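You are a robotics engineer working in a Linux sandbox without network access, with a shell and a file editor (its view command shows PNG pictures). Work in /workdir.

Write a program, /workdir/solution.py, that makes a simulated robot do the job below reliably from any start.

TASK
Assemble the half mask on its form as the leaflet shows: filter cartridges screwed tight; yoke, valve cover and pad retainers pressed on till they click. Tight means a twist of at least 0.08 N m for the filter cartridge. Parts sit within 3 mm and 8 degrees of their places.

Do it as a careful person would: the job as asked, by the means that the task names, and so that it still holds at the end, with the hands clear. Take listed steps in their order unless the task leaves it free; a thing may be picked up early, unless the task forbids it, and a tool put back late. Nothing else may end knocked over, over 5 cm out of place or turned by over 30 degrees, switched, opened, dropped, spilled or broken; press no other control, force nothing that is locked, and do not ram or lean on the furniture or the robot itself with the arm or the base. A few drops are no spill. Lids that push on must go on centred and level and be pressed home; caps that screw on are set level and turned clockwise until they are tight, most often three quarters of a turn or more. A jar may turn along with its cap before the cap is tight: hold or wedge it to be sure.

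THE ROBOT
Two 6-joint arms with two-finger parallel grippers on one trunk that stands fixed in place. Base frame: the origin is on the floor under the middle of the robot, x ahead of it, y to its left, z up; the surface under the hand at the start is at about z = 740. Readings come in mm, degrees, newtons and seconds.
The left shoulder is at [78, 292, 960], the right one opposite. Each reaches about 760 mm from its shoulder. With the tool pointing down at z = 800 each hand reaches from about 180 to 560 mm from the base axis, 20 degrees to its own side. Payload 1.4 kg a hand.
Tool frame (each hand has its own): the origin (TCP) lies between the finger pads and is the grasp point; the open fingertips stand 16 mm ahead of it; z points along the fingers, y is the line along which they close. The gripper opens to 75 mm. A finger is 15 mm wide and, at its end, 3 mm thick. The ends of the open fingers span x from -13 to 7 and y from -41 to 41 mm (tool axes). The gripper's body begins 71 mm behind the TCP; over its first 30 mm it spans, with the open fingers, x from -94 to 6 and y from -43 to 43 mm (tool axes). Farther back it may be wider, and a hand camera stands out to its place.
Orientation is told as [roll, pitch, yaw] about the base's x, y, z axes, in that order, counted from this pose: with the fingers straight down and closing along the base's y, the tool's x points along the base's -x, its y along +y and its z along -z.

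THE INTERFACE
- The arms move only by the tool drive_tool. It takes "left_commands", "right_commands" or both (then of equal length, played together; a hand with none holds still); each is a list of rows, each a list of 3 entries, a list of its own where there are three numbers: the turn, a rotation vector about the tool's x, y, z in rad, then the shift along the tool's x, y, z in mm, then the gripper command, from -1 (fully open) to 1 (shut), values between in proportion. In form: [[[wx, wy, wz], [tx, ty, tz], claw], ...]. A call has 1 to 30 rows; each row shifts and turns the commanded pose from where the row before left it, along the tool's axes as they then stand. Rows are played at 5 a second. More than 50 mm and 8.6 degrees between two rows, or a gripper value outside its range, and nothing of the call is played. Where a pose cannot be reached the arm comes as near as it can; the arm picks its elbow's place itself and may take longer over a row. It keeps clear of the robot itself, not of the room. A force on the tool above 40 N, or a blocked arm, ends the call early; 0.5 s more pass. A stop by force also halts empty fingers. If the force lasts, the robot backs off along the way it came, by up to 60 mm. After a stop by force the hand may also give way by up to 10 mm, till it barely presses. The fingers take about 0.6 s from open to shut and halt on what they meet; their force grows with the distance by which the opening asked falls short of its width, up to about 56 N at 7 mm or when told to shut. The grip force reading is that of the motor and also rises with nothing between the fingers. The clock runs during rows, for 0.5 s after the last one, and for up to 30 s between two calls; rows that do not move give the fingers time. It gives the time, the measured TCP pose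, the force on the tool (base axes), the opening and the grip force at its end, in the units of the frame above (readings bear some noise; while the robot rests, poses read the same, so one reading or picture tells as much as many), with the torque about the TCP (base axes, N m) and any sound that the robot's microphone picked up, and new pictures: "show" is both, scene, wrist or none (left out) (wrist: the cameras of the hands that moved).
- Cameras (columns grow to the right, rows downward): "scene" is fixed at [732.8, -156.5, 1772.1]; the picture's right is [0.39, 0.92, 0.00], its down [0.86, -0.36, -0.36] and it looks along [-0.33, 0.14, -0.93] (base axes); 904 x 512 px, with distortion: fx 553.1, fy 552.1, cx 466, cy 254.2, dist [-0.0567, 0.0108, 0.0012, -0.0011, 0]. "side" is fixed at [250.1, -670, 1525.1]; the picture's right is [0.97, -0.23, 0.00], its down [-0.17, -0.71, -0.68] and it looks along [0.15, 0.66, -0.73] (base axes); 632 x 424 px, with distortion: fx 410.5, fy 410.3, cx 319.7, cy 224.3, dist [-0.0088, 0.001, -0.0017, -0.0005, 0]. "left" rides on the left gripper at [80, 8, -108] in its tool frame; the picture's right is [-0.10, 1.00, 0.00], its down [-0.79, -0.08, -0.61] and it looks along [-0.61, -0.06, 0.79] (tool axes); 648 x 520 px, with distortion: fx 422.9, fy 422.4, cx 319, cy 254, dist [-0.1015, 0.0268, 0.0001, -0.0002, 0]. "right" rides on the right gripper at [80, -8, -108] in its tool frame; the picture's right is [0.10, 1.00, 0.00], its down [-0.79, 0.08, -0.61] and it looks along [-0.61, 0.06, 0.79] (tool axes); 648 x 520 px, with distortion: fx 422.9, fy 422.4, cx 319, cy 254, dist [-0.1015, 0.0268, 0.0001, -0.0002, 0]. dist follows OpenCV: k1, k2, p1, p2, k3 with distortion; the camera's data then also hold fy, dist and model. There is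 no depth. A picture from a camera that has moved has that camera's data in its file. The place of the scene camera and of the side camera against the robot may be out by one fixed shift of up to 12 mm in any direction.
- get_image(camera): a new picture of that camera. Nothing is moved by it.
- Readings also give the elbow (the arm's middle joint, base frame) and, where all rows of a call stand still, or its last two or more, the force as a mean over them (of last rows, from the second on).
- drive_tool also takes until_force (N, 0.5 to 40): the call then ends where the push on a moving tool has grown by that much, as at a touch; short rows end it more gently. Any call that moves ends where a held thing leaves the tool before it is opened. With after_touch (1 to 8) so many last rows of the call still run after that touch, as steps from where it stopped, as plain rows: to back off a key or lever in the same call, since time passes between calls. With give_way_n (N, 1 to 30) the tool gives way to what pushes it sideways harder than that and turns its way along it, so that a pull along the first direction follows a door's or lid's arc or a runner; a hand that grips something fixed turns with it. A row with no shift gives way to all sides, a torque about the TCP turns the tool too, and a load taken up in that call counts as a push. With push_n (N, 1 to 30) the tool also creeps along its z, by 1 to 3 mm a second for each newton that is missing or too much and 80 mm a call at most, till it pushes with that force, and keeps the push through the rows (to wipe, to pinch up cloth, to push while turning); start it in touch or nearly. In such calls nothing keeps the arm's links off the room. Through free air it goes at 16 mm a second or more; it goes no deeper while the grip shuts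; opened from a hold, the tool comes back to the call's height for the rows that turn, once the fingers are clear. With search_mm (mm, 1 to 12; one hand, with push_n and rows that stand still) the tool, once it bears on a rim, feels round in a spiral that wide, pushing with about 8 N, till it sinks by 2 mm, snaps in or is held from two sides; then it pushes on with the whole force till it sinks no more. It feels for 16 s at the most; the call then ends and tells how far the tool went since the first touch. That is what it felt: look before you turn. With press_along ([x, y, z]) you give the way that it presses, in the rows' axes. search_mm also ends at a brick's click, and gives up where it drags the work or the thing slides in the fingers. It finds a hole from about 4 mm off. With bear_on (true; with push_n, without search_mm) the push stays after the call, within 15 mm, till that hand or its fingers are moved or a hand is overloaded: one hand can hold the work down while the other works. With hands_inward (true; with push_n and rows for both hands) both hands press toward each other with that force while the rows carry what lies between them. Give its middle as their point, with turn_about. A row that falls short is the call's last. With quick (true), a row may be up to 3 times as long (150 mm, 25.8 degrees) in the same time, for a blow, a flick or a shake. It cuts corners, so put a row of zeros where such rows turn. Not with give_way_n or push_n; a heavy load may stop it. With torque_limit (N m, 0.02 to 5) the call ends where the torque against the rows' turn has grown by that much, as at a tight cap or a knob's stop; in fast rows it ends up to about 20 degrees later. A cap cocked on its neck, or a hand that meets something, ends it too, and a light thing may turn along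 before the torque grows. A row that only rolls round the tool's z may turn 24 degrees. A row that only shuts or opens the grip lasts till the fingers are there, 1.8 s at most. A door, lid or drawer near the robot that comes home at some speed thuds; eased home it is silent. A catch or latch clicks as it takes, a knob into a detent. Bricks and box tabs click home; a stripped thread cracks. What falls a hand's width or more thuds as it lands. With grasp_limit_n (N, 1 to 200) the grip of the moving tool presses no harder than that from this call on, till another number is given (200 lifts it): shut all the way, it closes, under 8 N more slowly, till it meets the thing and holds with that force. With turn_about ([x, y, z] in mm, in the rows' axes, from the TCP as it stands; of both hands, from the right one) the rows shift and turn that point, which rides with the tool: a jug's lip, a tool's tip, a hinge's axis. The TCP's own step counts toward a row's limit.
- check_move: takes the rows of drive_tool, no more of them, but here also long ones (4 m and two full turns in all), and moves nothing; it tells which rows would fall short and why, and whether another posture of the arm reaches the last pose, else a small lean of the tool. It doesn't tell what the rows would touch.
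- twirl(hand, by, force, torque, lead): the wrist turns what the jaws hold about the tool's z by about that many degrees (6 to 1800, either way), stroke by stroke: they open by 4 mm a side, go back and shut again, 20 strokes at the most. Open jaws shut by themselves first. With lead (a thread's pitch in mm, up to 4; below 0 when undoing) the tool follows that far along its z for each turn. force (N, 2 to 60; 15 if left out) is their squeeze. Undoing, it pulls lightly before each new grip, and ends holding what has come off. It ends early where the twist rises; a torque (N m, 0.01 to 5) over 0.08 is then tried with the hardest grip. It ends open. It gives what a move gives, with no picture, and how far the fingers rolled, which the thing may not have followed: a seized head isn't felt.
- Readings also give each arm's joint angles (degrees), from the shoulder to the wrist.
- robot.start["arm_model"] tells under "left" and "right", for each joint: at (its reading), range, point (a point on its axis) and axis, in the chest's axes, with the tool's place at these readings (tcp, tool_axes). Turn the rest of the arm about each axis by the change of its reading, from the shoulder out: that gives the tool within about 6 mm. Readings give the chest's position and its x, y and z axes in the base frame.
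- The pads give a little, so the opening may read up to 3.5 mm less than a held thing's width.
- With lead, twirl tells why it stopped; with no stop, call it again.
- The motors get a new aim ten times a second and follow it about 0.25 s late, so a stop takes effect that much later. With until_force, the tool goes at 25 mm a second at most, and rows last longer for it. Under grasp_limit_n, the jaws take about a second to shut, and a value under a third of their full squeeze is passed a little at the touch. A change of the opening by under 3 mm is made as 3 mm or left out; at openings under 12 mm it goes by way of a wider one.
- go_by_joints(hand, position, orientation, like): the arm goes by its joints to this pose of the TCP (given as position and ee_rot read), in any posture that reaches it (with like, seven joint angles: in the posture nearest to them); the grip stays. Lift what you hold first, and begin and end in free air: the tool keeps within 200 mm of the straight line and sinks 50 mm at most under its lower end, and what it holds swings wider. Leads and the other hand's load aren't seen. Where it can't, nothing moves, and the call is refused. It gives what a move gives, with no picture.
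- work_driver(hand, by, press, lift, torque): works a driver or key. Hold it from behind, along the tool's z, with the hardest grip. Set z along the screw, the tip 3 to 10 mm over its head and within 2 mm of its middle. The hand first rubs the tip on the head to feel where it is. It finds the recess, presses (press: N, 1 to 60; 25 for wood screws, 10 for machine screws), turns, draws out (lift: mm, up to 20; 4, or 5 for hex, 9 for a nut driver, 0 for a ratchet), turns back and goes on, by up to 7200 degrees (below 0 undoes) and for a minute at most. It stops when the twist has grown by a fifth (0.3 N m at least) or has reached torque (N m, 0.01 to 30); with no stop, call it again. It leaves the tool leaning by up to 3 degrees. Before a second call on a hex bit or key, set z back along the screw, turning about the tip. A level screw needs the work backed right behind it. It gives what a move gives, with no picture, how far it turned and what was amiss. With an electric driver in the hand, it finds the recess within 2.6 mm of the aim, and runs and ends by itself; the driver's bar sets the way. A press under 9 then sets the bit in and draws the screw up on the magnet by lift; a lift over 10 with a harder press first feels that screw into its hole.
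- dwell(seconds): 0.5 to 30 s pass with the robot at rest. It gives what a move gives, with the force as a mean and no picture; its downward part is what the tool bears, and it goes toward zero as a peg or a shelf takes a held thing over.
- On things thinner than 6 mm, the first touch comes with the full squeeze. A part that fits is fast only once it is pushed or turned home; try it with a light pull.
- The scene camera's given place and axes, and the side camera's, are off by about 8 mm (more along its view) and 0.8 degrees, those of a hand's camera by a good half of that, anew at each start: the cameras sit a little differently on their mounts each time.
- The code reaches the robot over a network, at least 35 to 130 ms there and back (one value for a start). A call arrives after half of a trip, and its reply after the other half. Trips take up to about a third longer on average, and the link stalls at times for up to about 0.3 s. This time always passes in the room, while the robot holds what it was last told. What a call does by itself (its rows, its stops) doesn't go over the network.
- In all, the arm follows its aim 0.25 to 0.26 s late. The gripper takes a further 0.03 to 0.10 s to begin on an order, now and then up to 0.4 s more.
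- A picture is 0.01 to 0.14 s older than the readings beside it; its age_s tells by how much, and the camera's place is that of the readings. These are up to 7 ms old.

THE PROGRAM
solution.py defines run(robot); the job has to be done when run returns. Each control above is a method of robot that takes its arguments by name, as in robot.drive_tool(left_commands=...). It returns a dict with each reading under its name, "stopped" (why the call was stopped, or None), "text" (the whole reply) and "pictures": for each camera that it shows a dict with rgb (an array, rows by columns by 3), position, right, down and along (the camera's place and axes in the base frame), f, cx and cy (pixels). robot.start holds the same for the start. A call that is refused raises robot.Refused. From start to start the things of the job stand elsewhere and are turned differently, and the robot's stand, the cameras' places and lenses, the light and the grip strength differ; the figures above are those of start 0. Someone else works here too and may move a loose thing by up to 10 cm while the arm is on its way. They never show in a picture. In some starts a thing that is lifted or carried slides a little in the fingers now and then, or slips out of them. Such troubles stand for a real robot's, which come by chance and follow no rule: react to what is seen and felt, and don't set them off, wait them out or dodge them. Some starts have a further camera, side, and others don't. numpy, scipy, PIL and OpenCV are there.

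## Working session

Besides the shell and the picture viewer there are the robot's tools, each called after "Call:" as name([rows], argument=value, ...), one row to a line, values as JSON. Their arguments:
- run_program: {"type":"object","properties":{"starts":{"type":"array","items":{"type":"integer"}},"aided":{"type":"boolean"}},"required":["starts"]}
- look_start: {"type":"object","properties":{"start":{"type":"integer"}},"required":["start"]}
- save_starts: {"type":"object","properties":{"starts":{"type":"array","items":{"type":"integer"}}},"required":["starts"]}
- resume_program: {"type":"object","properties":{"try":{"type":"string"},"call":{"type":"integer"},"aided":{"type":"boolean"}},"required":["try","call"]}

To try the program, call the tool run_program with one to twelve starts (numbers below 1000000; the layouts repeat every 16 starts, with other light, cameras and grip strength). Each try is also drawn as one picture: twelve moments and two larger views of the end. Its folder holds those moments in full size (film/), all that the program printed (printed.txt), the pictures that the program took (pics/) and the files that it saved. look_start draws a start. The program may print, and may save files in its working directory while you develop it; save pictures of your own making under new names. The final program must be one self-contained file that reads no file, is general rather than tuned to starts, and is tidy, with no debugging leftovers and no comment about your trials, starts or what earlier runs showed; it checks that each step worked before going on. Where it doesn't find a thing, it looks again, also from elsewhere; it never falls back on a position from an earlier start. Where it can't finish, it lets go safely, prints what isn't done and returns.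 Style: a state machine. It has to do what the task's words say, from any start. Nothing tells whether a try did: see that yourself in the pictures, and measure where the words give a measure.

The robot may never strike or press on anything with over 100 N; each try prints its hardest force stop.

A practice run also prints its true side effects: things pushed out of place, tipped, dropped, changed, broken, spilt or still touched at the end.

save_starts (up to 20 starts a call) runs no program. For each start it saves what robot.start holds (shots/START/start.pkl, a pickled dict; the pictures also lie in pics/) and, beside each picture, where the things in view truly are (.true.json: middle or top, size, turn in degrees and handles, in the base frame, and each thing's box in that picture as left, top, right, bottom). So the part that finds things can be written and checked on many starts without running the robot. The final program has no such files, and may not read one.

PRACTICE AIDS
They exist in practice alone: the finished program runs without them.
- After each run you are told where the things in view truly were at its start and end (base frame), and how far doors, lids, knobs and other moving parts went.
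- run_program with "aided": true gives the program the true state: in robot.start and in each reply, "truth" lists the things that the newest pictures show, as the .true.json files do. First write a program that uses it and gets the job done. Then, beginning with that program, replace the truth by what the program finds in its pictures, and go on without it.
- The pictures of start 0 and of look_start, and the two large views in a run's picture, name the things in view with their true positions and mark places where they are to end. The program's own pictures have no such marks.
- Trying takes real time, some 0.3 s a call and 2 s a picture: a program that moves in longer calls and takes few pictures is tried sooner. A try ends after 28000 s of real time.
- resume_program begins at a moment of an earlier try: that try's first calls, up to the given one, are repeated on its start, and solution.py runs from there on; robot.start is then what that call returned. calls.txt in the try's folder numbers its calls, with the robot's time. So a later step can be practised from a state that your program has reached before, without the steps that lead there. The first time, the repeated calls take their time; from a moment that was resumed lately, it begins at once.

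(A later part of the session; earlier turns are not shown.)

```bash
cd /workdir/dev; cat src/s10_math.py src/s25_parts.py src/s40_kinematics.py src/s80_plan.py
```

```text
import collections
import enum
import itertools

import cv2
import numpy as np
from scipy import ndimage
from scipy.spatial.transform import Rotation

# ---------------------------------------------------------------- rigid poses (4 x 4, mm)

X, Y, Z = np.eye(3)
DOWN = np.diag([-1.0, 1.0, -1.0])
DEG = np.pi / 180


def unit(v):
    return v / (np.linalg.norm(v, axis=-1, keepdims=True) + 1e-12)


def rot(vector):
    return cv2.Rodrigues(np.array(vector, float))[0]


def rotvec(matrix):
    return Rotation.from_matrix(matrix[:3, :3]).as_rotvec()


def pose(at=(0, 0, 0), turn=np.eye(3)):
    T = np.eye(4)
    T[:3, :3], T[:3, 3] = turn, at
    return T


def upright(at, yaw=0.0):
    return pose(at, rot(Z * yaw * DEG))


def inv(T):
    return pose(-T[:3, :3].T @ T[:3, 3], T[:3, :3].T)


def apply(T, points):
    return np.asarray(points, float) @ T[:3, :3].T + T[:3, 3]


def moved(T, shift):
    return pose(T[:3, 3] + shift, T[:3, :3])


def turned(T, vector, about):
    R = rot(vector)
    return pose(about + R @ (T[:3, 3] - about), R @ T[:3, :3])


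def yaw_of(T):
    return np.arctan2(T[1, 0] - T[0, 1], T[0, 0] + T[1, 1]) / DEG


def bearing_of(v):
    return np.arctan2(v[1], v[0]) / DEG


def lean_of(T):
    return np.arccos(np.clip(T[2, 2], -1, 1)) / DEG


def wrap(angle, period=360.0):
    return (angle + period / 2) % period - period / 2


def skew(v):
    return np.array([[0, -v[2], v[1]], [v[2], 0, -v[0]], [-v[1], v[0], 0]])


def nearest_rotation(matrix):
    u, _, vt = np.linalg.svd(matrix)
    return u @ vt


def swing(a, b):
    """Rotation vector of the shortest turn from direction a to direction b."""
    axis = np.cross(a, b)
    return unit(axis) * np.arctan2(np.linalg.norm(axis), a @ b)



# ---------------------------------------------------------------- the parts (origin under the middle, mm)

PORTS = {"left": (2.0, 40.0), "right": (2.0, -40.0), "chin": (-40.0, 0.0)}
LUG = (41.0, 0.0)
PLATE = np.array([95.0, 85.0, 10.0])
UPSLOPE = np.array([0.485, 0.0, 0.875])


def egg(length, width):
    t = np.linspace(0, 2 * np.pi, 96, endpoint=False)
    return np.c_[length * np.cos(t), width * np.sin(t) * (1 - 0.258 * np.cos(t))]


def loft(shape, base, scales, heights):
    """Adds a solid whose sections are scaled copies of `base`, and gives its rings."""
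    angles, radii = np.arctan2(base[:, 1], base[:, 0]), np.hypot(*base.T)

    def inside(p):
        limit = np.interp(np.arctan2(p[..., 1], p[..., 0]), angles, radii, period=2 * np.pi)
        return np.hypot(p[..., 0], p[..., 1]) < limit * np.interp(p[..., 2] + 0.5, heights, scales, left=0, right=0) - 0.6

    shape.solids.append(inside)
    return np.array([np.c_[base * k, np.full(len(base), z)] for k, z in zip(scales, heights)])


def dome(shape, base, foot, height, squareness):
    t = np.linspace(0, 1.45, 16)
    return loft(shape, base, np.cos(t) ** squareness[0], foot + height * np.sin(t) ** squareness[1])


def seam(shape, ring, hue, out):
    tangents = unit(np.roll(ring, -1, 0) - np.roll(ring, 1, 0))
    face = unit(np.cross(tangents, Z) + 0.12 * Z)
    shape.edge(ring, tangents, face, face, hue, out)


def facepiece_shape():
    shape, base, u = Shape(), egg(67.2, 57.16), np.linspace(0, 1, 14)
    skirt = loft(shape, base, 1 - 0.112 * u + 0.11 * u * (1 - u), 40.7 * u)
    shape.surface(skirt[1:], "teal")
    seam(shape, skirt[-1], "teal", Z)
    shape.surface(dome(shape, 0.888 * base, 40.7, 14.45, (0.3, 1.15)), "any", weight=0.4)
    for at in PORTS.values():
        shape.tube(19, 30, 58.4, at)
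        shape.tube(15, 40, 62.6, at)
        shape.tube(15, 40, 66.4, at, inner=11.2)
        shape.ring(9.48, 62.6, (0, 1), (0, 1), "dark", at, out=(1, 0))
        shape.ring(11.2, 66.63, (0, 1), (-1, 0), "dark", at, out=(1, 0))
        shape.ring(15, 66.4, (0, 1), (1, 0), "any", at)
        shape.ring(18.97, 58.4, (0, 1), (1, 0), "any", at)
        shape.wall(15.03, 62, 66, "any", at)
        shape.wall(19, 46, 58.4, "any", at)
        for (along, across), end, side in itertools.product(((X, Y), (Y, X)), (-1, 1), (-1, 1)):
            middle = np.array([*at, 62.64]) + across * side * 1.24
            shape.line(middle + along * end * 2.3, middle + along * end * 9, Z, Z, "dark", out=-across * side)
    shape.box((LUG[0] - 3.26, -7.73, 45), (LUG[0] + 3.26, 7.73, 62.1), "any", weight=1.5)
    return shape


def form_shape():
    shape = Shape()
    shape.box((-94.8, -85, 0.6), (94.8, 85, PLATE[2]), "dark", step=2.5)
    rings = dome(shape, egg(61.8, 51.4) + (0.6, 0), PLATE[2], 35.5, (0.39, 0.73))
    shape.surface(rings, "wood")
    seam(shape, rings[0], "wood", -Z)
    return shape


def leaflet_shape():
    """A card that leans back from its lower edge."""
    shape, face = Shape(), np.cross(UPSLOPE, Y)
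    shape.line(-210 * Y, 210 * Y, face, face, "grey", out=-UPSLOPE, step=6)
    for side in (-Y, Y):
        shape.line(210 * side, 210 * side + 200 * UPSLOPE, face, face, "any", out=side, step=6)
    return shape


def valve_shape(hue):
    shape = Shape()
    shape.tube(10.4, 0, 0.9)
    shape.tube(4.35, 0, 15.05)
    shape.ring(10.4, 0, (1, 0), (0, -1), hue)
    shape.ring(10.4, 0.9, (1, 0), (0, 1), hue)
    shape.wall(4.45, 3, 14.5, "any")
    shape.ring(4.16, 15.05, (1, 0), (0, 1), "any")
    return shape


def can_shape(radius, height, bevel, hue, rings=()):
    shape = Shape()
    shape.tube(radius, 0, height - bevel)
    shape.wall(radius, 0, height - 2 * bevel, hue)
    shape.ring(radius, 0, (1, 0), (0, -1), hue)
    shape.ring(radius - bevel, height - bevel, (1, 0), (0, 1), hue)
    for inner in rings:
        shape.ring(inner, height, (0, 1), (0, 1), "any", out=(1, 0), weight=0.5)
    return shape


def cartridge_shape():
    shape = Shape()
    shape.tube(18, 0, 11)
    shape.tube(26, 10.2, 31.7)
    shape.tube(28.3, 25, 30)
    shape.tube(26, 10.2, 35.6, inner=22.7)
    shape.ring(20.88, 31.65, (0, 1), (0, 1), "dark", out=(1, 0))
    shape.ring(22.64, 35.8, (0, 1), (-1, 0), "dark", out=(1, 0))
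    shape.ring(25.98, 35.8, (0, 1), (1, 0), "any")
    shape.ring(28.7, 30.6, (0, 1), (1, 0), "grey", weight=0.4)
    shape.ring(26, 12.45, (1, 0), (1, 0), "magenta", out=(0, -1))
    shape.ring(26, 23.35, (1, 0), (1, 0), "magenta", out=(0, 1))
    shape.wall(26.1, 12.45, 23.35, "magenta")
    shape.ring(26.1, 10.2, (1, 0), (0, -1), "any", weight=0.5)
    shape.ring(17.95, 0, (1, 0), (0, -1), "any", weight=0.4)
    return shape


def yoke_shape():
    shape = Shape()
    for middle, half, hole, foot in ((0, (12.1, 7.33), (8.4, 3.76), 0), (-41, (5, 9.92), (1.94, 6.95), 2.3), (41, (5, 9.92), (1.94, 6.95), 2.3)):
        low, high = (middle - half[0], -half[1], foot), (middle + half[0], half[1], 12.05)
        shape.box(low, high, "dark")
        corners = [np.array([middle + i * hole[0], j * hole[1], 12.05]) for i, j in ((-1, -1), (1, -1), (1, 1), (-1, 1))]
        for a, b in zip(corners, corners[1:] + corners[:1]):
            inward = np.cross(Z, unit(b - a))
            shape.line(a, b, Z, inward, "light", out=inward, weight=0.7)
    for end, side, (z, face) in itertools.product((-1, 1), (-1, 1), ((2.7, -Z), (12.0, Z))):
        shape.line((12.1 * end, 5.74 * side, z), (36 * end, 5.74 * side, z), side * Y, face, "dark")
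    shape.block((-37, -5.74, 2.7), (37, 5.74, 12))
    return shape


# ---------------------------------------------------------------- the hand (tool frame, mm)

SIDE = {"left": 1.0, "right": -1.0}
TIP = np.array([7.0, 0.0, 16.0])


def finger_corners(width, side):
    """A finger's corners: outer edge from the base to the tip, then the pad's far edge back to the base."""
    corners = np.array([[7, 24.1, -60], [7.08, 24.08, -51], [7, 7.39, -10.66], [7, 2.69, 16],
                        [7, -0.2, 16], [-6.4, -0.14, 16], [-62.15, 2.26, -50], [-70, 3, -60], [7, 2.7, -60]])
    corners[:, 1] = side * (width / 2 + corners[:, 1])
    return corners


def fingers_shape(hand, width):
    """The outline of the open fingers, by which a hand's camera finds its own place."""
    shape = Shape()
    for side in (-1, 1):
        c = finger_corners(width, side)
        for a, b, share, out in ((2, 1, 0.8, Y), (3, 2, 1, Y), (4, 5, 1, -Y), (5, 6, 0.6, -Y)):
            shape.line(c[a], c[a] + share * (c[b] - c[a]), X, X, "dark", out=out * side, step=1.2)
        shape.line(c[3], c[4], X, X, "dark", out=Z)
    carrier = [(6.5, SIDE[hand] * (width / 2 - inward), -62.08) for inward in (33, 20)]
    shape.line(*carrier, X, X, "dark", out=Z, step=1.2)
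    return shape


# ---------------------------------------------------------------- arm geometry

LIMITS = np.array([[-148, 173], [-88, 118], [31, 175], [-88, 88], [2, 178], [-118, 118]], float)
STIFFNESS = np.array([80.0, 80, 80, 10, 10, 10])  # N m / rad
UPPER_ARM, FOREARM, ELBOW_OFFSET, WRIST, HAND, TCP_OFFSET = 264.0, 245.0, 60.0, 73.9, 166.4, 44.0


def waist(hand):
    return np.array([60.0, 300.0 * SIDE[hand], 960.0])


def chain(hand, q):
    """Tool pose at joint angles q (degrees), with each joint's axis and a point on it."""
    s, (a, b, c, d, e, f) = SIDE[hand], np.multiply(q, DEG)
    out, normal = np.array([np.cos(a), -s * np.sin(a), 0]), np.array([s * np.sin(a), np.cos(a), 0])

    def link(angle):
        return out * np.sin(angle) + Z * np.cos(angle)

    shoulder = waist(hand) + 20 * out
    elbow = shoulder + UPPER_ARM * link(b)
    wrist = elbow + FOREARM * link(b + c) + ELBOW_OFFSET * link(b + c - np.pi / 2)
    ahead, back = link(b + c + d), link(b + c + d + np.pi / 2)
    palm = wrist + WRIST * ahead
    z = ahead * np.sin(e) - s * normal * np.cos(e)
    x = back * np.cos(f) - s * np.cross(z, back) * np.sin(f)
    T = pose(palm + HAND * z + TCP_OFFSET * x, np.c_[x, np.cross(z, x), z])
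    return T, np.array([-s * Z, normal, normal, normal, -s * back, -s * z]), np.array([waist(hand), shoulder, elbow, wrist, palm, palm])


def joints_for(hand, T):
    """Joint angles for tool poses (any leading shape); NaN where the arm is too short."""
    s, x, z = SIDE[hand], T[..., :3, 0], T[..., :3, 2]
    palm = T[..., :3, 3] - TCP_OFFSET * x - HAND * z - waist(hand)
    bearing = np.arctan2(palm[..., 1], palm[..., 0])
    out = np.stack([np.cos(bearing), np.sin(bearing), 0 * bearing], -1)
    tilt = np.arctan2((z * out).sum(-1), -z[..., 2])
    sideways = np.arcsin(np.clip(z[..., 1] * out[..., 0] - z[..., 0] * out[..., 1], -1, 1))
    r, h = np.hypot(palm[..., 0], palm[..., 1]) - WRIST * np.sin(tilt) - 20, palm[..., 2] + WRIST * np.cos(tilt)
    lower = np.hypot(FOREARM, ELBOW_OFFSET)
    cosine = (r * r + h * h - UPPER_ARM ** 2 - lower ** 2) / (2 * UPPER_ARM * lower)
    bend = np.where(cosine < 1, np.arccos(np.clip(cosine, -1, 1)), np.nan)
    shoulder = np.arctan2(r, h) - np.arctan2(lower * np.sin(bend), UPPER_ARM + lower * np.cos(bend))
    elbow = bend + np.arctan2(ELBOW_OFFSET, FOREARM)
    back = -out * np.cos(tilt)[..., None] - Z * np.sin(tilt)[..., None]
    roll = np.arctan2((np.cross(back, x) * z).sum(-1), (back * x).sum(-1))
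    return np.stack([-s * bearing, shoulder, elbow, np.pi - tilt - shoulder - elbow, np.pi / 2 + s * sideways, -s * roll], -1) / DEG


def slack(q):
    """Degrees to the nearest joint limit; negative where a pose is out of reach."""
    return np.nan_to_num(np.minimum(q - LIMITS[:, 0], LIMITS[:, 1] - q), nan=-99).min(-1)


# ---------------------------------------------------------------- choosing grips and ways

class Seat:
    """Where a part belongs, in the frame of the thing that takes it (mm).

    `mouth` and `rest` are heights over the seat: where the two first meet, and where the part lies before it is made fast.
    A press-on part is pushed with the fingertips `span` apart."""

    def __init__(self, kind, base, at, mouth, rest=0.0, yaw=0.0, within=0.7, span=None, screwed=False, leans=(0,)):
        self.kind, self.base, self.local, self.mouth, self.rest = kind, base, upright(at, yaw), mouth, rest
        self.within, self.span, self.screwed, self.leans = within, span, screwed, leans
        self.part, self.done, self.troubles = None, False, 0

    @property
    def place(self):
        return self.base.part.place @ self.local


Carry = collections.namedtuple("Carry", "score arm grip spot", defaults=(-99.0, None, 0, None))


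def opening(width):
    return min(75.0, width + 23)


def grip_comforts(bench, arm, thing, place, without=(), leans=(0,)):
    """The comfort of each of a thing's grips with it at `place`, or rolled about its own x by one of the `leans`."""
    kind, scores = thing.kind, np.full(len(thing.kind.grips), -99.0)
    for width, lean in itertools.product(np.unique(kind.widths), leans):
        some = kind.widths == width
        poses = place @ pose(turn=rot(X * lean * DEG)) @ kind.grips[some]
        scores[some] = np.maximum(scores[some], bench.comfort(arm, poses, opening(width), [thing, *without]) - 0.4 * abs(lean))
    return scores


def arrivals(kind, comforts):
    """For each grip, the best comfort at a goal over the turns that make no difference to the part; `comforts` is given the turn."""
    if kind.period:
        return np.max([comforts(upright((0, 0, 0), turn)) for turn in np.arange(0, 360, kind.period)], 0)
    return np.tile(comforts(np.eye(4)).reshape(len(Kind.AROUND), -1).max(0), len(Kind.AROUND))


def best_carry(kind, takes, gives, steepness):
    """The best arm and grip from each arm's comforts at both ends; tilts over 30 degrees cost by `steepness`."""
    best = Carry()
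    for arm in takes:
        take, give = takes[arm], gives[arm]
        score = np.minimum(take, give) + 0.25 * (take + give) - kind.costs - 0.12 * np.abs(kind.tilts - 12) - steepness * np.maximum(kind.tilts - 30, 0) ** 2
        score[np.minimum(take, give) < 0] = -99
        best = max(best, Carry(score.max(), arm, score.argmax()), key=lambda carry: carry.score)
    return best


def free_spots(bench, thing, near):
    """Places on the bare table with room for a thing, the handiest first."""
    x, y = np.mgrid[280:481:25, -330:331:30].reshape(2, -1)
    gaps = clearances(np.c_[x, y, np.full(len(x), -1e3), np.full(len(x), thing.kind.radius)], bench.lumps([thing]))
    handy = np.minimum(gaps, 55) - 0.12 * np.abs(x - 380) - 0.08 * np.hypot(x - near[0], y - near[1]) - 0.1 * np.maximum(np.abs(y) - 120, 0)
    spots = []
    for k in np.argsort(-handy):
        if gaps[k] > 14 and all(np.hypot(x[k] - a, y[k] - b) > 70 for a, b, _ in spots):
            spots.append((x[k], y[k], bench.room.table))
    return spots


def plan_carry(bench, thing, seat):
    """The carry that brings a thing to its seat, or else to a spot on the table from which it will go there well."""
    kind, arms = thing.kind, bench.arms.values()
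    takes = {arm: grip_comforts(bench, arm, thing, thing.place) for arm in arms}
    gives = {arm: arrivals(kind, lambda turn: grip_comforts(bench, arm, thing, seat.place @ turn, [seat.base.part], seat.leans)) for arm in arms}
    best, ideal = best_carry(kind, takes, gives, 0.04), best_carry(kind, gives, gives, 0.04).score
    if max(take.max() for take in takes.values()) < 0:
        return best
    for at, yaw in itertools.product(free_spots(bench, thing, seat.place[:2, 3])[:5], np.arange(0, max(kind.period, 1), 30)):
        if best.score > min(12, ideal - 9):
            break
        spot = upright(at, yaw_of(seat.place) + wrap(yaw * 7 % max(kind.period, 1)))
        there = {arm: grip_comforts(bench, arm, thing, spot) for arm in arms}
        onward = best_carry(kind, there, gives, 0.04)
        first = best_carry(kind, takes, {arm: arrivals(kind, lambda turn: there[arm] if np.allclose(turn, np.eye(4)) else
                                                       grip_comforts(bench, arm, thing, spot @ turn)) for arm in arms}, 0.0)
        score = min(first.score + 6, onward.score - 5)
        if score > best.score:
            best = first._replace(score=score, spot=spot)
    return best


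def plan_stance(bench, arm, goal, without, leans=(0,), any_turn=False):
    """How the held part is best turned and rolled as it comes down on a goal, given how it lies in the hand; None if it cannot."""
    kind = arm.load.kind
    turns = np.arange(0, 360, 5 if any_turn or not kind.period else kind.period)
    stances = np.array([upright((0, 0, 0), turn) @ pose(turn=rot(X * lean * DEG)) for lean in leans for turn in turns])
    scores = bench.comfort(arm, goal @ stances @ inv(arm.in_hand), arm.width + 10, without) - 0.4 * np.repeat(np.abs(leans), len(turns))
    return stances[scores.argmax()] if scores.max() > -20 else None


def plan_spot(bench, arm):
    """A spot on the table where the held part can be set down."""
    for at in free_spots(bench, arm.load, arm.tool[:2, 3]):
        if plan_stance(bench, arm, upright(at), [], any_turn=True) is not None:
            return upright(at)
    raise Trouble(f"there is no room for the {arm.load.kind.name}")


def plan_push(bench, point, span, without, facing=None):
    """The arm and the tool's axes for pushing down on a point, as upright as can be; if given, near the azimuth `facing`."""
    best = (-np.inf, None, None)
    for arm in bench.arms.values():
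        bearing = bearing_of(point - waist(arm.hand))
        azimuths = bearing + np.arange(-40, 41, 5)
        for tilt in np.arange(4, 50, 2):
            poses = np.array([pose(point - R @ TIP, R) for R in (leaning(azimuth, tilt) for azimuth in azimuths)])
            scores = np.minimum(bench.comfort(arm, poses, span, without, rise=20), 11) - 0.8 * tilt - 0.08 * np.abs(azimuths - bearing)
            if facing is not None:
                scores -= 0.6 * np.maximum(np.abs(wrap(azimuths - facing)) - 12, 0)
            best = max(best, (scores.max(), arm, poses[scores.argmax(), :3, :3]), key=lambda option: option[0])
    if best[0] < -90:
        raise Trouble("no hand can push there")
    return best[1:]


def plan_strokes(bench, thing):
    """The arm, the tilt and the arc of azimuths (first, last) over which a cartridge is turned at one grip."""
    azimuths, best = np.arange(-120, 120, 3.0), (0, None)
    for arm, tilt in itertools.product(bench.arms.values(), np.arange(10, 46, 5)):
        poses = np.array([pose(thing.place[:3, 3]) @ thing.kind.grip(0, 0, azimuth, tilt) for azimuth in azimuths])
        arcs, count = ndimage.label(bench.comfort(arm, poses, 68, [thing], rise=10) > 7)
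        for arc in (azimuths[arcs == k + 1] for k in range(count)):
            half = min(np.ptp(arc), 96) / 2
            best = max(best, (2 * half - 0.6 * tilt, arm, tilt, arc.mean() + half, arc.mean() - half), key=lambda option: option[0])
    if best[1] is None:
        raise Trouble("no hand can turn it")
    return best[1:]
```

```bash
cd /workdir/dev; cat src/s55_things.py src/s50_map.py; cat dbg.py
```

```text
# ---------------------------------------------------------------- things, grips and obstacles

def raised(T, height):
    return moved(T, Z * height)


def leaning(azimuth, tilt):
    """Tool axes that point `tilt` degrees off the vertical toward `azimuth` and close level."""
    return rot(Z * azimuth * DEG) @ rot(-Y * tilt * DEG) @ DOWN


class Kind:
    """A sort of part. `holds` are (x, y, width, azimuths, cost); the fingertips go `level` mm over its foot."""

    TILTS = np.arange(-25, 59, 3.0)
    AROUND = np.arange(-180, 180, 7.5)

    def __init__(self, name, shape, radius, height, width=0.0, level=0.0, ledge=0.0, squeeze=20.0, period=0.0, softness=0.0, weight=0.0, holds=None, lumps=None):
        self.name, self.shape, self.radius, self.height, self.ledge = name, shape, radius, height, ledge
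        self.level, self.squeeze, self.period, self.softness, self.weight = level, squeeze, period, softness, weight
        self.lumps = np.array(lumps or [(0, 0, 0, 0, radius, height)], float)
        self.grips, self.tilts, self.widths, self.costs = map(np.array, zip(*[
            (self.grip(x, y, azimuth, tilt), tilt, span, cost(azimuth))
            for x, y, span, azimuths, cost in holds or [(0, 0, width, self.AROUND, lambda azimuth: 0)]
            for azimuth in azimuths for tilt in self.TILTS]))

    def grip(self, x, y, azimuth, tilt):
        """The tool's pose in the part's frame, with the fingers' lowest corner just short of (x, y)."""
        R = leaning(azimuth, tilt)
        corner = TIP if tilt >= 0 else TIP - 13.4 * X
        short = np.clip((45 - tilt) / 10, 0, 5) if tilt >= 0 else -4.0
        return pose((x, y, self.level) - R @ corner - short * rot(Z * azimuth * DEG)[:, 0], R)

    def lumps_at(self, T):
        """Rounded boxes that stand for this part at a pose: x, y, yaw, half length, half width, radius, top."""
        middles = apply(T, np.c_[self.lumps[:, :2], self.lumps[:, 5]])
        return np.c_[middles[:, :2], np.full(len(middles), yaw_of(T)), self.lumps[:, 2:5], middles[:, 2]]


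def port_hold(x, y):
    """Fingers on a port bear the facepiece best where they close along the line to its middle."""
    return x, y, 30.7, Kind.AROUND, lambda azimuth: 10 * abs(np.cos(np.arctan2(y, x) - azimuth * DEG)) ** 2


FORM = Kind("form", form_shape(), 128, 46, period=360, lumps=[(0, 0, *PLATE[:2], 0, 10), (-8, 0, 0, 0, 54, 46), (20, 0, 0, 0, 42, 46)])
LEAFLET = Kind("leaflet", leaflet_shape(), 220, 260, period=360, lumps=[(12 * k + 80, 0, 80, 212, 0, 21.7 * (k + 1)) for k in range(12)])
FACEPIECE = Kind("facepiece", facepiece_shape(), 67, 67, level=63, ledge=7, squeeze=45, period=360, weight=0.7,
                 holds=[port_hold(*at) for at in PORTS.values()],
                 lumps=[(-8, 0, 0, 0, 60, 42), (20, 0, 0, 0, 47, 42), (-8, 0, 0, 0, 50, 56), (18, 0, 0, 0, 40, 56), (*LUG, 3.3, 7.7, 0, 62)]
                 + [(*at, 0, 0, radius, top) for at in PORTS.values() for radius, top in ((19, 58.6), (15.4, 67))])
YOKE = Kind("yoke", yoke_shape(), 47, 12, level=3.5, squeeze=35, period=180, lumps=[(0, 0, 46, 10, 0, 12)],
            holds=[(x * end, 0, width, (90 + 90 * end,), lambda azimuth, cost=cost: cost)
                   for end in (-1, 1) for x, width, cost in ((0, 14.7, 0), (24, 11.5, 4), (41, 19.8, 9))])
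OUTLET = Kind("outlet valve", valve_shape("orange"), 10.5, 16, width=9, level=8, squeeze=20, softness=0.25)
INLET = Kind("inlet valve", valve_shape("yellow"), 10.5, 16, width=9, level=8, squeeze=20, softness=0.25)
COVER = Kind("valve cover", can_shape(18.9, 24.85, 0.1, "dark", (15.34,)), 19, 25, width=38, level=11, squeeze=25)
CARTRIDGE = Kind("cartridge", cartridge_shape(), 29, 36, width=57.5, level=20, squeeze=25, weight=0.5)
PAD = Kind("dust pad", can_shape(22, 9.8, 0.4, "any"), 22, 10, width=44, level=4.5, squeeze=8, softness=0.35)
RETAINER = Kind("retainer", can_shape(29.5, 13.4, 0.2, "blue", (26.25, 13.7, 12.0)), 29.5, 13.5, width=59, level=4, squeeze=20)


class Thing:
    """One part: where it stands, and whether it is missing, loose, held or fixed."""

    def __init__(self, kind, room):
        self.kind, self.room, self.slot, self.state = kind, room, room.add(), "missing"

    def stands(self, T, doubt, lift=0.3, state="loose"):
        self.state = state
        self.room.put(self.slot, T if self.kind.period else pose(T[:3, 3]), (doubt, doubt, lift, 0.8 * doubt * bool(self.kind.period)))

    def loosen(self, doubt, lift=0.0):
        self.room.loosen(self.slot, (doubt, doubt, lift, 0.8 * doubt * bool(self.kind.period)))

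    @property
    def place(self):
        return self.room.place(self.slot)

    @property
    def standing(self):
        return self.state in ("loose", "fixed")


def hand_points(hand, width):
    """Spheres (x, y, z, radius) on the hand's outside, in the tool frame."""
    points = []
    for side in (-1, 1):
        c = finger_corners(width, side)
        for a, b, n in ((4, 8, 6), (3, 2, 4), (2, 1, 4), (4, 5, 3), (5, 6, 8)):
            points += [(*p, 0) for p in np.linspace(c[a], c[b], n)]
        points += [(x, side * y, z, 3) for x in (4, -44, -91) for y, z in ((max(width / 2 + 22, 40), -65), (45, -98))]
    points += [(x, y, -68, 3) for x in (4, -91) for y in (-20, 0, 20)]
    points += [(-44, 0, z, radius) for z, radius in ((-125, 38), (-166, 38), (-225, 55))]
    points += [(x, 8 * SIDE[hand], -112, radius) for x, radius in ((20, 8), (40, 8), (60, 8), (83, 17))]
    return np.array(points, float)


def arm_balls(hand, q, width):
    """Spheres that cover a whole arm, in the base frame."""
    T, _, joints = chain(hand, q)
    links = [(*p, 62) for a, b in zip(joints[1:4], joints[2:5]) for p in np.linspace(a, b, 8)]
    return np.vstack([links, [(*joints[2], 100), (*joints[4], 90)], carried(T, hand_points(hand, width)) + (0, 0, 0, 30)])


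def clearances(points, lumps):
    """Distance from spheres (any leading shape, by 4) to the nearest of the lumps."""
    x, y, yaw, length, breadth, radius, top = lumps.T.astype(np.float32)
    points = points.astype(np.float32)
    dx, dy, cos, sin = points[..., :1] - x, points[..., 1:2] - y, np.cos(yaw * DEG), np.sin(yaw * DEG)
    aside = np.hypot(np.maximum(np.abs(dx * cos + dy * sin) - length, 0), np.maximum(np.abs(dy * cos - dx * sin) - breadth, 0)) - radius
    above = points[..., 2:3] - top
    distance = np.where((aside > 0) & (above > 0), np.hypot(aside, above), np.maximum(aside, above))
    return distance.min(-1) - points[..., 3]


def carried(poses, points):
    """Spheres given in the tool frame, at each of the tool's poses."""
    centres = points[:, :3] @ np.swapaxes(poses[..., :3, :3], -1, -2) + poses[..., None, :3, 3]
    return np.concatenate([centres, np.broadcast_to(points[:, 3:], centres.shape[:-1] + (1,))], -1)


# ---------------------------------------------------------------- what is known about the room and the arms

class Map:
    """A Kalman filter over the arms' joint offsets, the table's height, the scene camera's error and the places of standing things."""

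    OFFSETS = {"left": slice(0, 6), "right": slice(6, 12)}
    SCENE = slice(13, 19)
    SAG = np.array([0, 0.12, 0.04, 1.0, 0.8, 0]) / 100
    PLAY = np.array([0.2, 0.14, 0.14, 0.2, 0.2, 0.25])

    def __init__(self):
        self.state = np.r_[np.tile([0, -1.0, 0, -0.2, 0, 0], 2), 740.0, np.zeros(6)]
        self.cover = np.diag(np.r_[np.tile([1.0, 1.2, 1.3, 1.8, 1.6, 2.2], 2), 2.5, np.repeat((0.7 * DEG, 9), 3)] ** 2)
        self.vantages = {}

    @property
    def table(self):
        return self.state[12]

    def joint_error(self, hand, q):
        """True minus read joint angles: fixed offsets, and the sag under the hand's weight."""
        T, axes, points = chain(hand, q)
        levers = (axes * np.cross(apply(T, (-35, 0, -120)) - points, -Z)).sum(1)
        return self.state[self.OFFSETS[hand]] + self.SAG * levers

    def add(self):
        """Room for one more thing: x, y, height over the table, yaw."""
        self.state, self.cover = np.pad(self.state, (0, 4)), np.pad(self.cover, (0, 4))
        return slice(len(self.state) - 4, len(self.state))

    def put(self, slot, T, doubt):
        self.state[slot] = (*T[:2, 3], T[2, 3] - self.table, yaw_of(T))
        self.cover[slot], self.cover[:, slot] = 0, 0
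        self.cover[slot, slot] = np.diag(np.square(doubt))

    def tie_to_scene(self, slot, camera):
        """A place read from the scene camera's picture shares that camera's error."""
        ray = self.place(slot)[:3, 3] - camera[:3, 3]
        slopes = np.eye(len(self.state))
        slopes[slot, self.SCENE][:2] = (np.eye(3) - np.outer(ray, Z) / ray[2])[:2] @ np.c_[-skew(ray), np.eye(3)]
        self.cover = slopes @ self.cover @ slopes.T

    def loosen(self, slot, doubt):
        self.cover[slot, slot] += np.diag(np.square(doubt))

    def place(self, slot):
        x, y, lift, yaw = self.state[slot]
        return upright((x, y, self.table + lift), yaw)

    def camera(self, view):
        """Where a hand's camera truly was for a picture."""
        return chain(view.hand, view.q + self.joint_error(view.hand, view.q))[0] @ view.tool

    def predict(self, view, slot):
        """A thing's pose in a hand camera's frame, its covariance, and its slopes against the state."""
        tool, axes, points = chain(view.hand, view.q + self.joint_error(view.hand, view.q))
        back, place = inv(tool @ view.tool), self.place(slot)
        R, T = back[:3, :3], back @ place
        H = np.zeros((6, len(self.state)))
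        joints = -DEG * np.vstack([R @ axes.T, R @ np.cross(axes, place[:3, 3] - points).T])
        H[:, self.OFFSETS[view.hand]] = joints
        H[3:, 12] = R @ Z
        H[:, slot] = np.block([[np.zeros((3, 3)), DEG * R[:, 2:]], [R, np.zeros((3, 1))]])
        noise = (joints * self.PLAY) @ (joints * self.PLAY).T + spread(T, 0.3, (0.2, 0.2, 0.1), 0.5, 0.15)
        return T, H @ self.cover @ H.T + noise, H

    def learn(self, view, slot, fit):
        """Take in a fit, unless it is one more of a well known thing from the same place."""
        if np.linalg.norm(view.pose[:3, 3] - self.vantages.get(slot.start, 0)) < 30 and self.cover[slot, slot][0, 0] < 4:
            return
        self.vantages[slot.start] = view.pose[:3, 3]
        T, S, H = self.predict(view, slot)
        gain = self.cover @ H.T @ np.linalg.inv(S)
        self.state += gain @ difference(fit.T, T)
        self.cover -= gain @ (S - fit.covariance) @ gain.T


# ---- debugging hooks (development only)
import pickle, time, io, traceback, os
np.set_printoptions(suppress=True, precision=2, linewidth=220)
DBG = dict(n=0, view=None, im=None, log=open('log.txt', 'w'), t0=time.time(), calls=0, t=0, truth=None, raw=None, step=0)
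RESUME, STOP_AFTER = None, None
def log(*a):
    print(*a, file=DBG['log']); DBG['log'].flush()
def _flush():
    if DBG['im'] is not None: cv2.imwrite('v%03d.jpg' % (DBG['n'] - 1), DBG['im'][::-1, ::-1, ::-1], [1, 80])
    DBG['im'] = None
_view = Arm.view
def view_(self):
    _flush(); v = _view(self); raw = DBG['raw']
    v.n = DBG['n']; DBG['n'] += 1; DBG['view'] = v
    DBG['im'] = cv2.resize((255 * (v.rgb / 255).clip(0, 1) ** .7).astype(np.uint8), None, fx=2, fy=2, interpolation=cv2.INTER_CUBIC)
    data = dict(raw['pictures'][self.hand]); rgb = data.pop('rgb')
    pickle.dump(dict(data=data, call=DBG['calls'], eye=self.eye, mount=self.mount, width=self.width, hand=self.hand, truth=raw.get('truth'), in_hand=self.in_hand, load=self.load and self.load.kind.name, tool=self.seen_tool(), gripped=self.gripped, room=(self.room.state.copy(), self.room.cover.astype(np.float32)),
                     things=[(t.kind.name, t.state) for t in DBG['job'].bench.things]), open('v%03d.pkl' % v.n, 'wb'))
    return v
Arm.view = view_
_fit = Fit.__init__
def fit_(self, picture, shape, *a, **k):
    _fit(self, picture, shape, *a, **k); DBG['fit'] = self
Fit.__init__ = fit_
def draw(f):
    if f.count and DBG['im'] is not None:
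        for q, h in zip(f.outline.pixels, f.hits):
            cv2.circle(DBG['im'], tuple(np.rint((q * 2 + .5) * 4).astype(int)), 4, (0, 255, 0) if h > .5 else (255, 0, 0), -1, cv2.LINE_AA, 2)
def fs(r=None): f = r or DBG['fit']; draw(f); return 's %.2f n %d sur %.1f' % (f.score, f.count, getattr(f, 'surprise', 0))
_see = Bench.see
def see_(self, arm, view, thing, *a, **k):
    r = _see(self, arm, view, thing, *a, **k)
    log('    v%03d see' % view.n, thing.kind.name, 'OK' if r else 'FAIL', fs(), 'at', thing.place[:3, 3].round(1), '%.1f' % yaw_of(thing.place), 'drift', (arm.seen_tool()[:3, 3] - arm.tool[:3, 3]).round(1)); return r
Bench.see = see_
_sl = Bench.see_load
def sl_(self, arm, view, *a, **k):
    old = arm.in_hand.copy(); r = _sl(self, arm, view, *a, **k)
    log('    v%03d load' % view.n, arm.load.kind.name, 'OK' if r else 'FAIL', fs(r), 'moved', (arm.in_hand[:3, 3] - old[:3, 3]).round(1), (rotvec(arm.in_hand @ inv(old)) / DEG).round(1), 'w %.1f' % arm.width); return r
Bench.see_load = sl_
_settle = Arm.settle
def settle_(self, T, point=TIP, *a, **k):
    n = self.settled; r = _settle(self, T, point, *a, **k); log('      settle', r, self.settled - n, (apply(self.seen_tool(), point) - apply(T, point)).round(1)); return r
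Arm.settle = settle_
def _moved(name):
    f = getattr(Arm, name)
    def g(self, *a, **k):
        T = self.read; r = f(self, *a, **k); d = (self.read - T)[:3, 3]
        if np.abs(d).max() > .7: log('      ' + name, np.round(a, 1), 'moved', d.round(1))
        return r
    setattr(Arm, name, g)
_moved('grip'); _moved('relax')
_work = Arm.work
def work_(self, steps, *a, **k):
    r = _work(self, steps, *a, **k); log('      work', len(steps), np.round(steps[-1][1], 1), 'F', self.reading('force'), 'T', self.reading('wrist_torque'), 'az %.0f' % yaw_of(self.tool @ pose(turn=DOWN)), r); return r
Arm.work = work_
_sight = Job.sight
def sight_(self, **k):
    E = _sight(self, **k); log('   sight', E[:3, 3], (rotvec(E) / DEG).round(1)); return E
Job.sight = sight_
_measure = Job.measure
def measure_(self, seat, *a):
    E = _measure(self, seat, *a); log('   measure', seat.kind.name, None if E is None else E[:3, 3]); return E
Job.measure = measure_
def short(T=None, near=None):
    T = T or DBG['truth'] or []
    return ' '.join('%s:%d,%d,%d/%d/%d' % (''.join(w[:3] for w in t['name'].split()), *t['centre'], t['yaw'], t['tilt']) for t in T if t['centre'][2] > 768 or t['tilt'] > 3)
class Counting:
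    def __init__(self, robot): self.r = robot; self.start = robot.start; self.Refused = robot.Refused
    def __getattr__(self, name):
        f = getattr(self.r, name)
        def g(**k):
            try: r = f(**k)
            except self.Refused as e: log('  REFUSED', name, e); raise
            DBG['calls'] += 1; DBG['raw'] = r; DBG['t'] = r.get('t', DBG['t'])
            if r.get('pictures'): DBG['truth'] = r.get('truth')
            if r.get('stopped'): log('  t=%.0f c%d STOPPED' % (DBG['t'], DBG['calls']), r['stopped'])
            extra = {k: v for k, v in r.items() if k not in ('pictures', 'text', 'truth', 't', 'stopped', 'stops so far', 'taken') and not k.startswith(('left_', 'right_', 'chest', 'left joints', 'right joints'))}
            if extra and (r.get('stopped') or list(extra) != DBG.get('extra') or 'heard' in extra): log('  t=%.0f c%d reply' % (DBG['t'], DBG['calls']), extra)
            DBG['extra'] = list(extra)
            return r
        return g
def _ids(robot):
    ids = {'robot': robot}
    for n, v in globals().items():
        if isinstance(v, Kind) or isinstance(v, type) and n in ('Job', 'Bench', 'Arm', 'Map', 'Thing', 'Seat', 'Carry', 'State'): ids[n] = v
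    ids.update({'State.' + s.name: s for s in State}); return ids
def save(job):
    names = {id(v): n for n, v in _ids(job.robot).items()}
    class P(pickle.Pickler):
        def persistent_id(self, o): return 'none' if isinstance(o, Shape) else names.get(id(o))
    job.bench.arms['left'].readings.pop('pictures', None); job.bench.arms['left'].readings.pop('truth', None)
    P(open('state_%d.pkl' % DBG['calls'], 'wb')).dump((job, DBG['calls'], DBG['t']))
def restore(robot, path):
    ids = dict(_ids(robot), none=None)
    class U(pickle.Unpickler):
        def persistent_load(self, n): return ids[n]
    job, DBG['calls'], DBG['t'] = U(open(path, 'rb')).load()
    robot.start = dict(pickle.load(open('/workdir/shots/0/start.pkl', 'rb'))); fresh = Job(robot)
    for o, f in [(job, fresh), (job.bench, fresh.bench), *zip(job.seats, fresh.seats), *zip(job.bench.arms.values(), fresh.bench.arms.values()), *zip(job.bench.things, fresh.bench.things)]:
        for k, v in vars(f).items():
            if k not in vars(o) or isinstance(o, Seat) and k in ('local', 'mouth', 'rest', 'within', 'span', 'leans'): setattr(o, k, v)
    for a in job.bench.arms.values():
        if a.load: a.shapes = [a.load.kind.shape.squashed(a.in_hand[1, :3], share) for share in np.arange(1, 0.999 - a.load.kind.softness, -0.025)]
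    return job
_print = print
def run(robot):
    global print
    def print(*a, **k):
        _print(*a, **k)
        if not k: log('!!', *a)
    robot = Counting(robot)
    job = DBG['job'] = restore(robot, RESUME) if RESUME else Job(robot)
    while job.state is not State.END:
        save(job); seat = job.seat
        log('== c%d t%.0f wall %.0f cpu %.0f' % (DBG['calls'], DBG['t'], time.time() - DBG['t0'], time.process_time()), job.state.name, seat and seat.kind.name, job.arm and job.arm.hand, '|', short())
        state = job.state
        try: job.step()
        except Exception: log(traceback.format_exc()); _flush(); raise
        _flush()
        if state is State.CHOOSE and job.state is State.FETCH:
            c, k = job.carry, job.thing.kind; log('  plan', k.name, job.thing.place[:2, 3], '%.1f' % c.score, c.arm.hand, 'tilt', k.tilts[c.grip], 'w', k.widths[c.grip], 'spot', None if c.spot is None else c.spot[:2, 3])
        if state is State.SURVEY: log('  things', ' | '.join('%s %s %d,%d' % (t.kind.name[:6], t.state[:3], *t.place[:2, 3]) for t in job.bench.things), 'clutter', len(job.bench.clutter or []))
        if state is State.CALIBRATE: log('  offsets', job.bench.room.state[:19], [a.eye[:3, 3] for a in job.bench.arms.values()])
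        if STOP_AFTER and STOP_AFTER(job): break
    log('== end c%d t%.0f wall %.0f' % (DBG['calls'], DBG['t'], time.time() - DBG['t0']), 'done', sum(s.done for s in job.seats), 'troubles', [s.troubles for s in job.seats])
```

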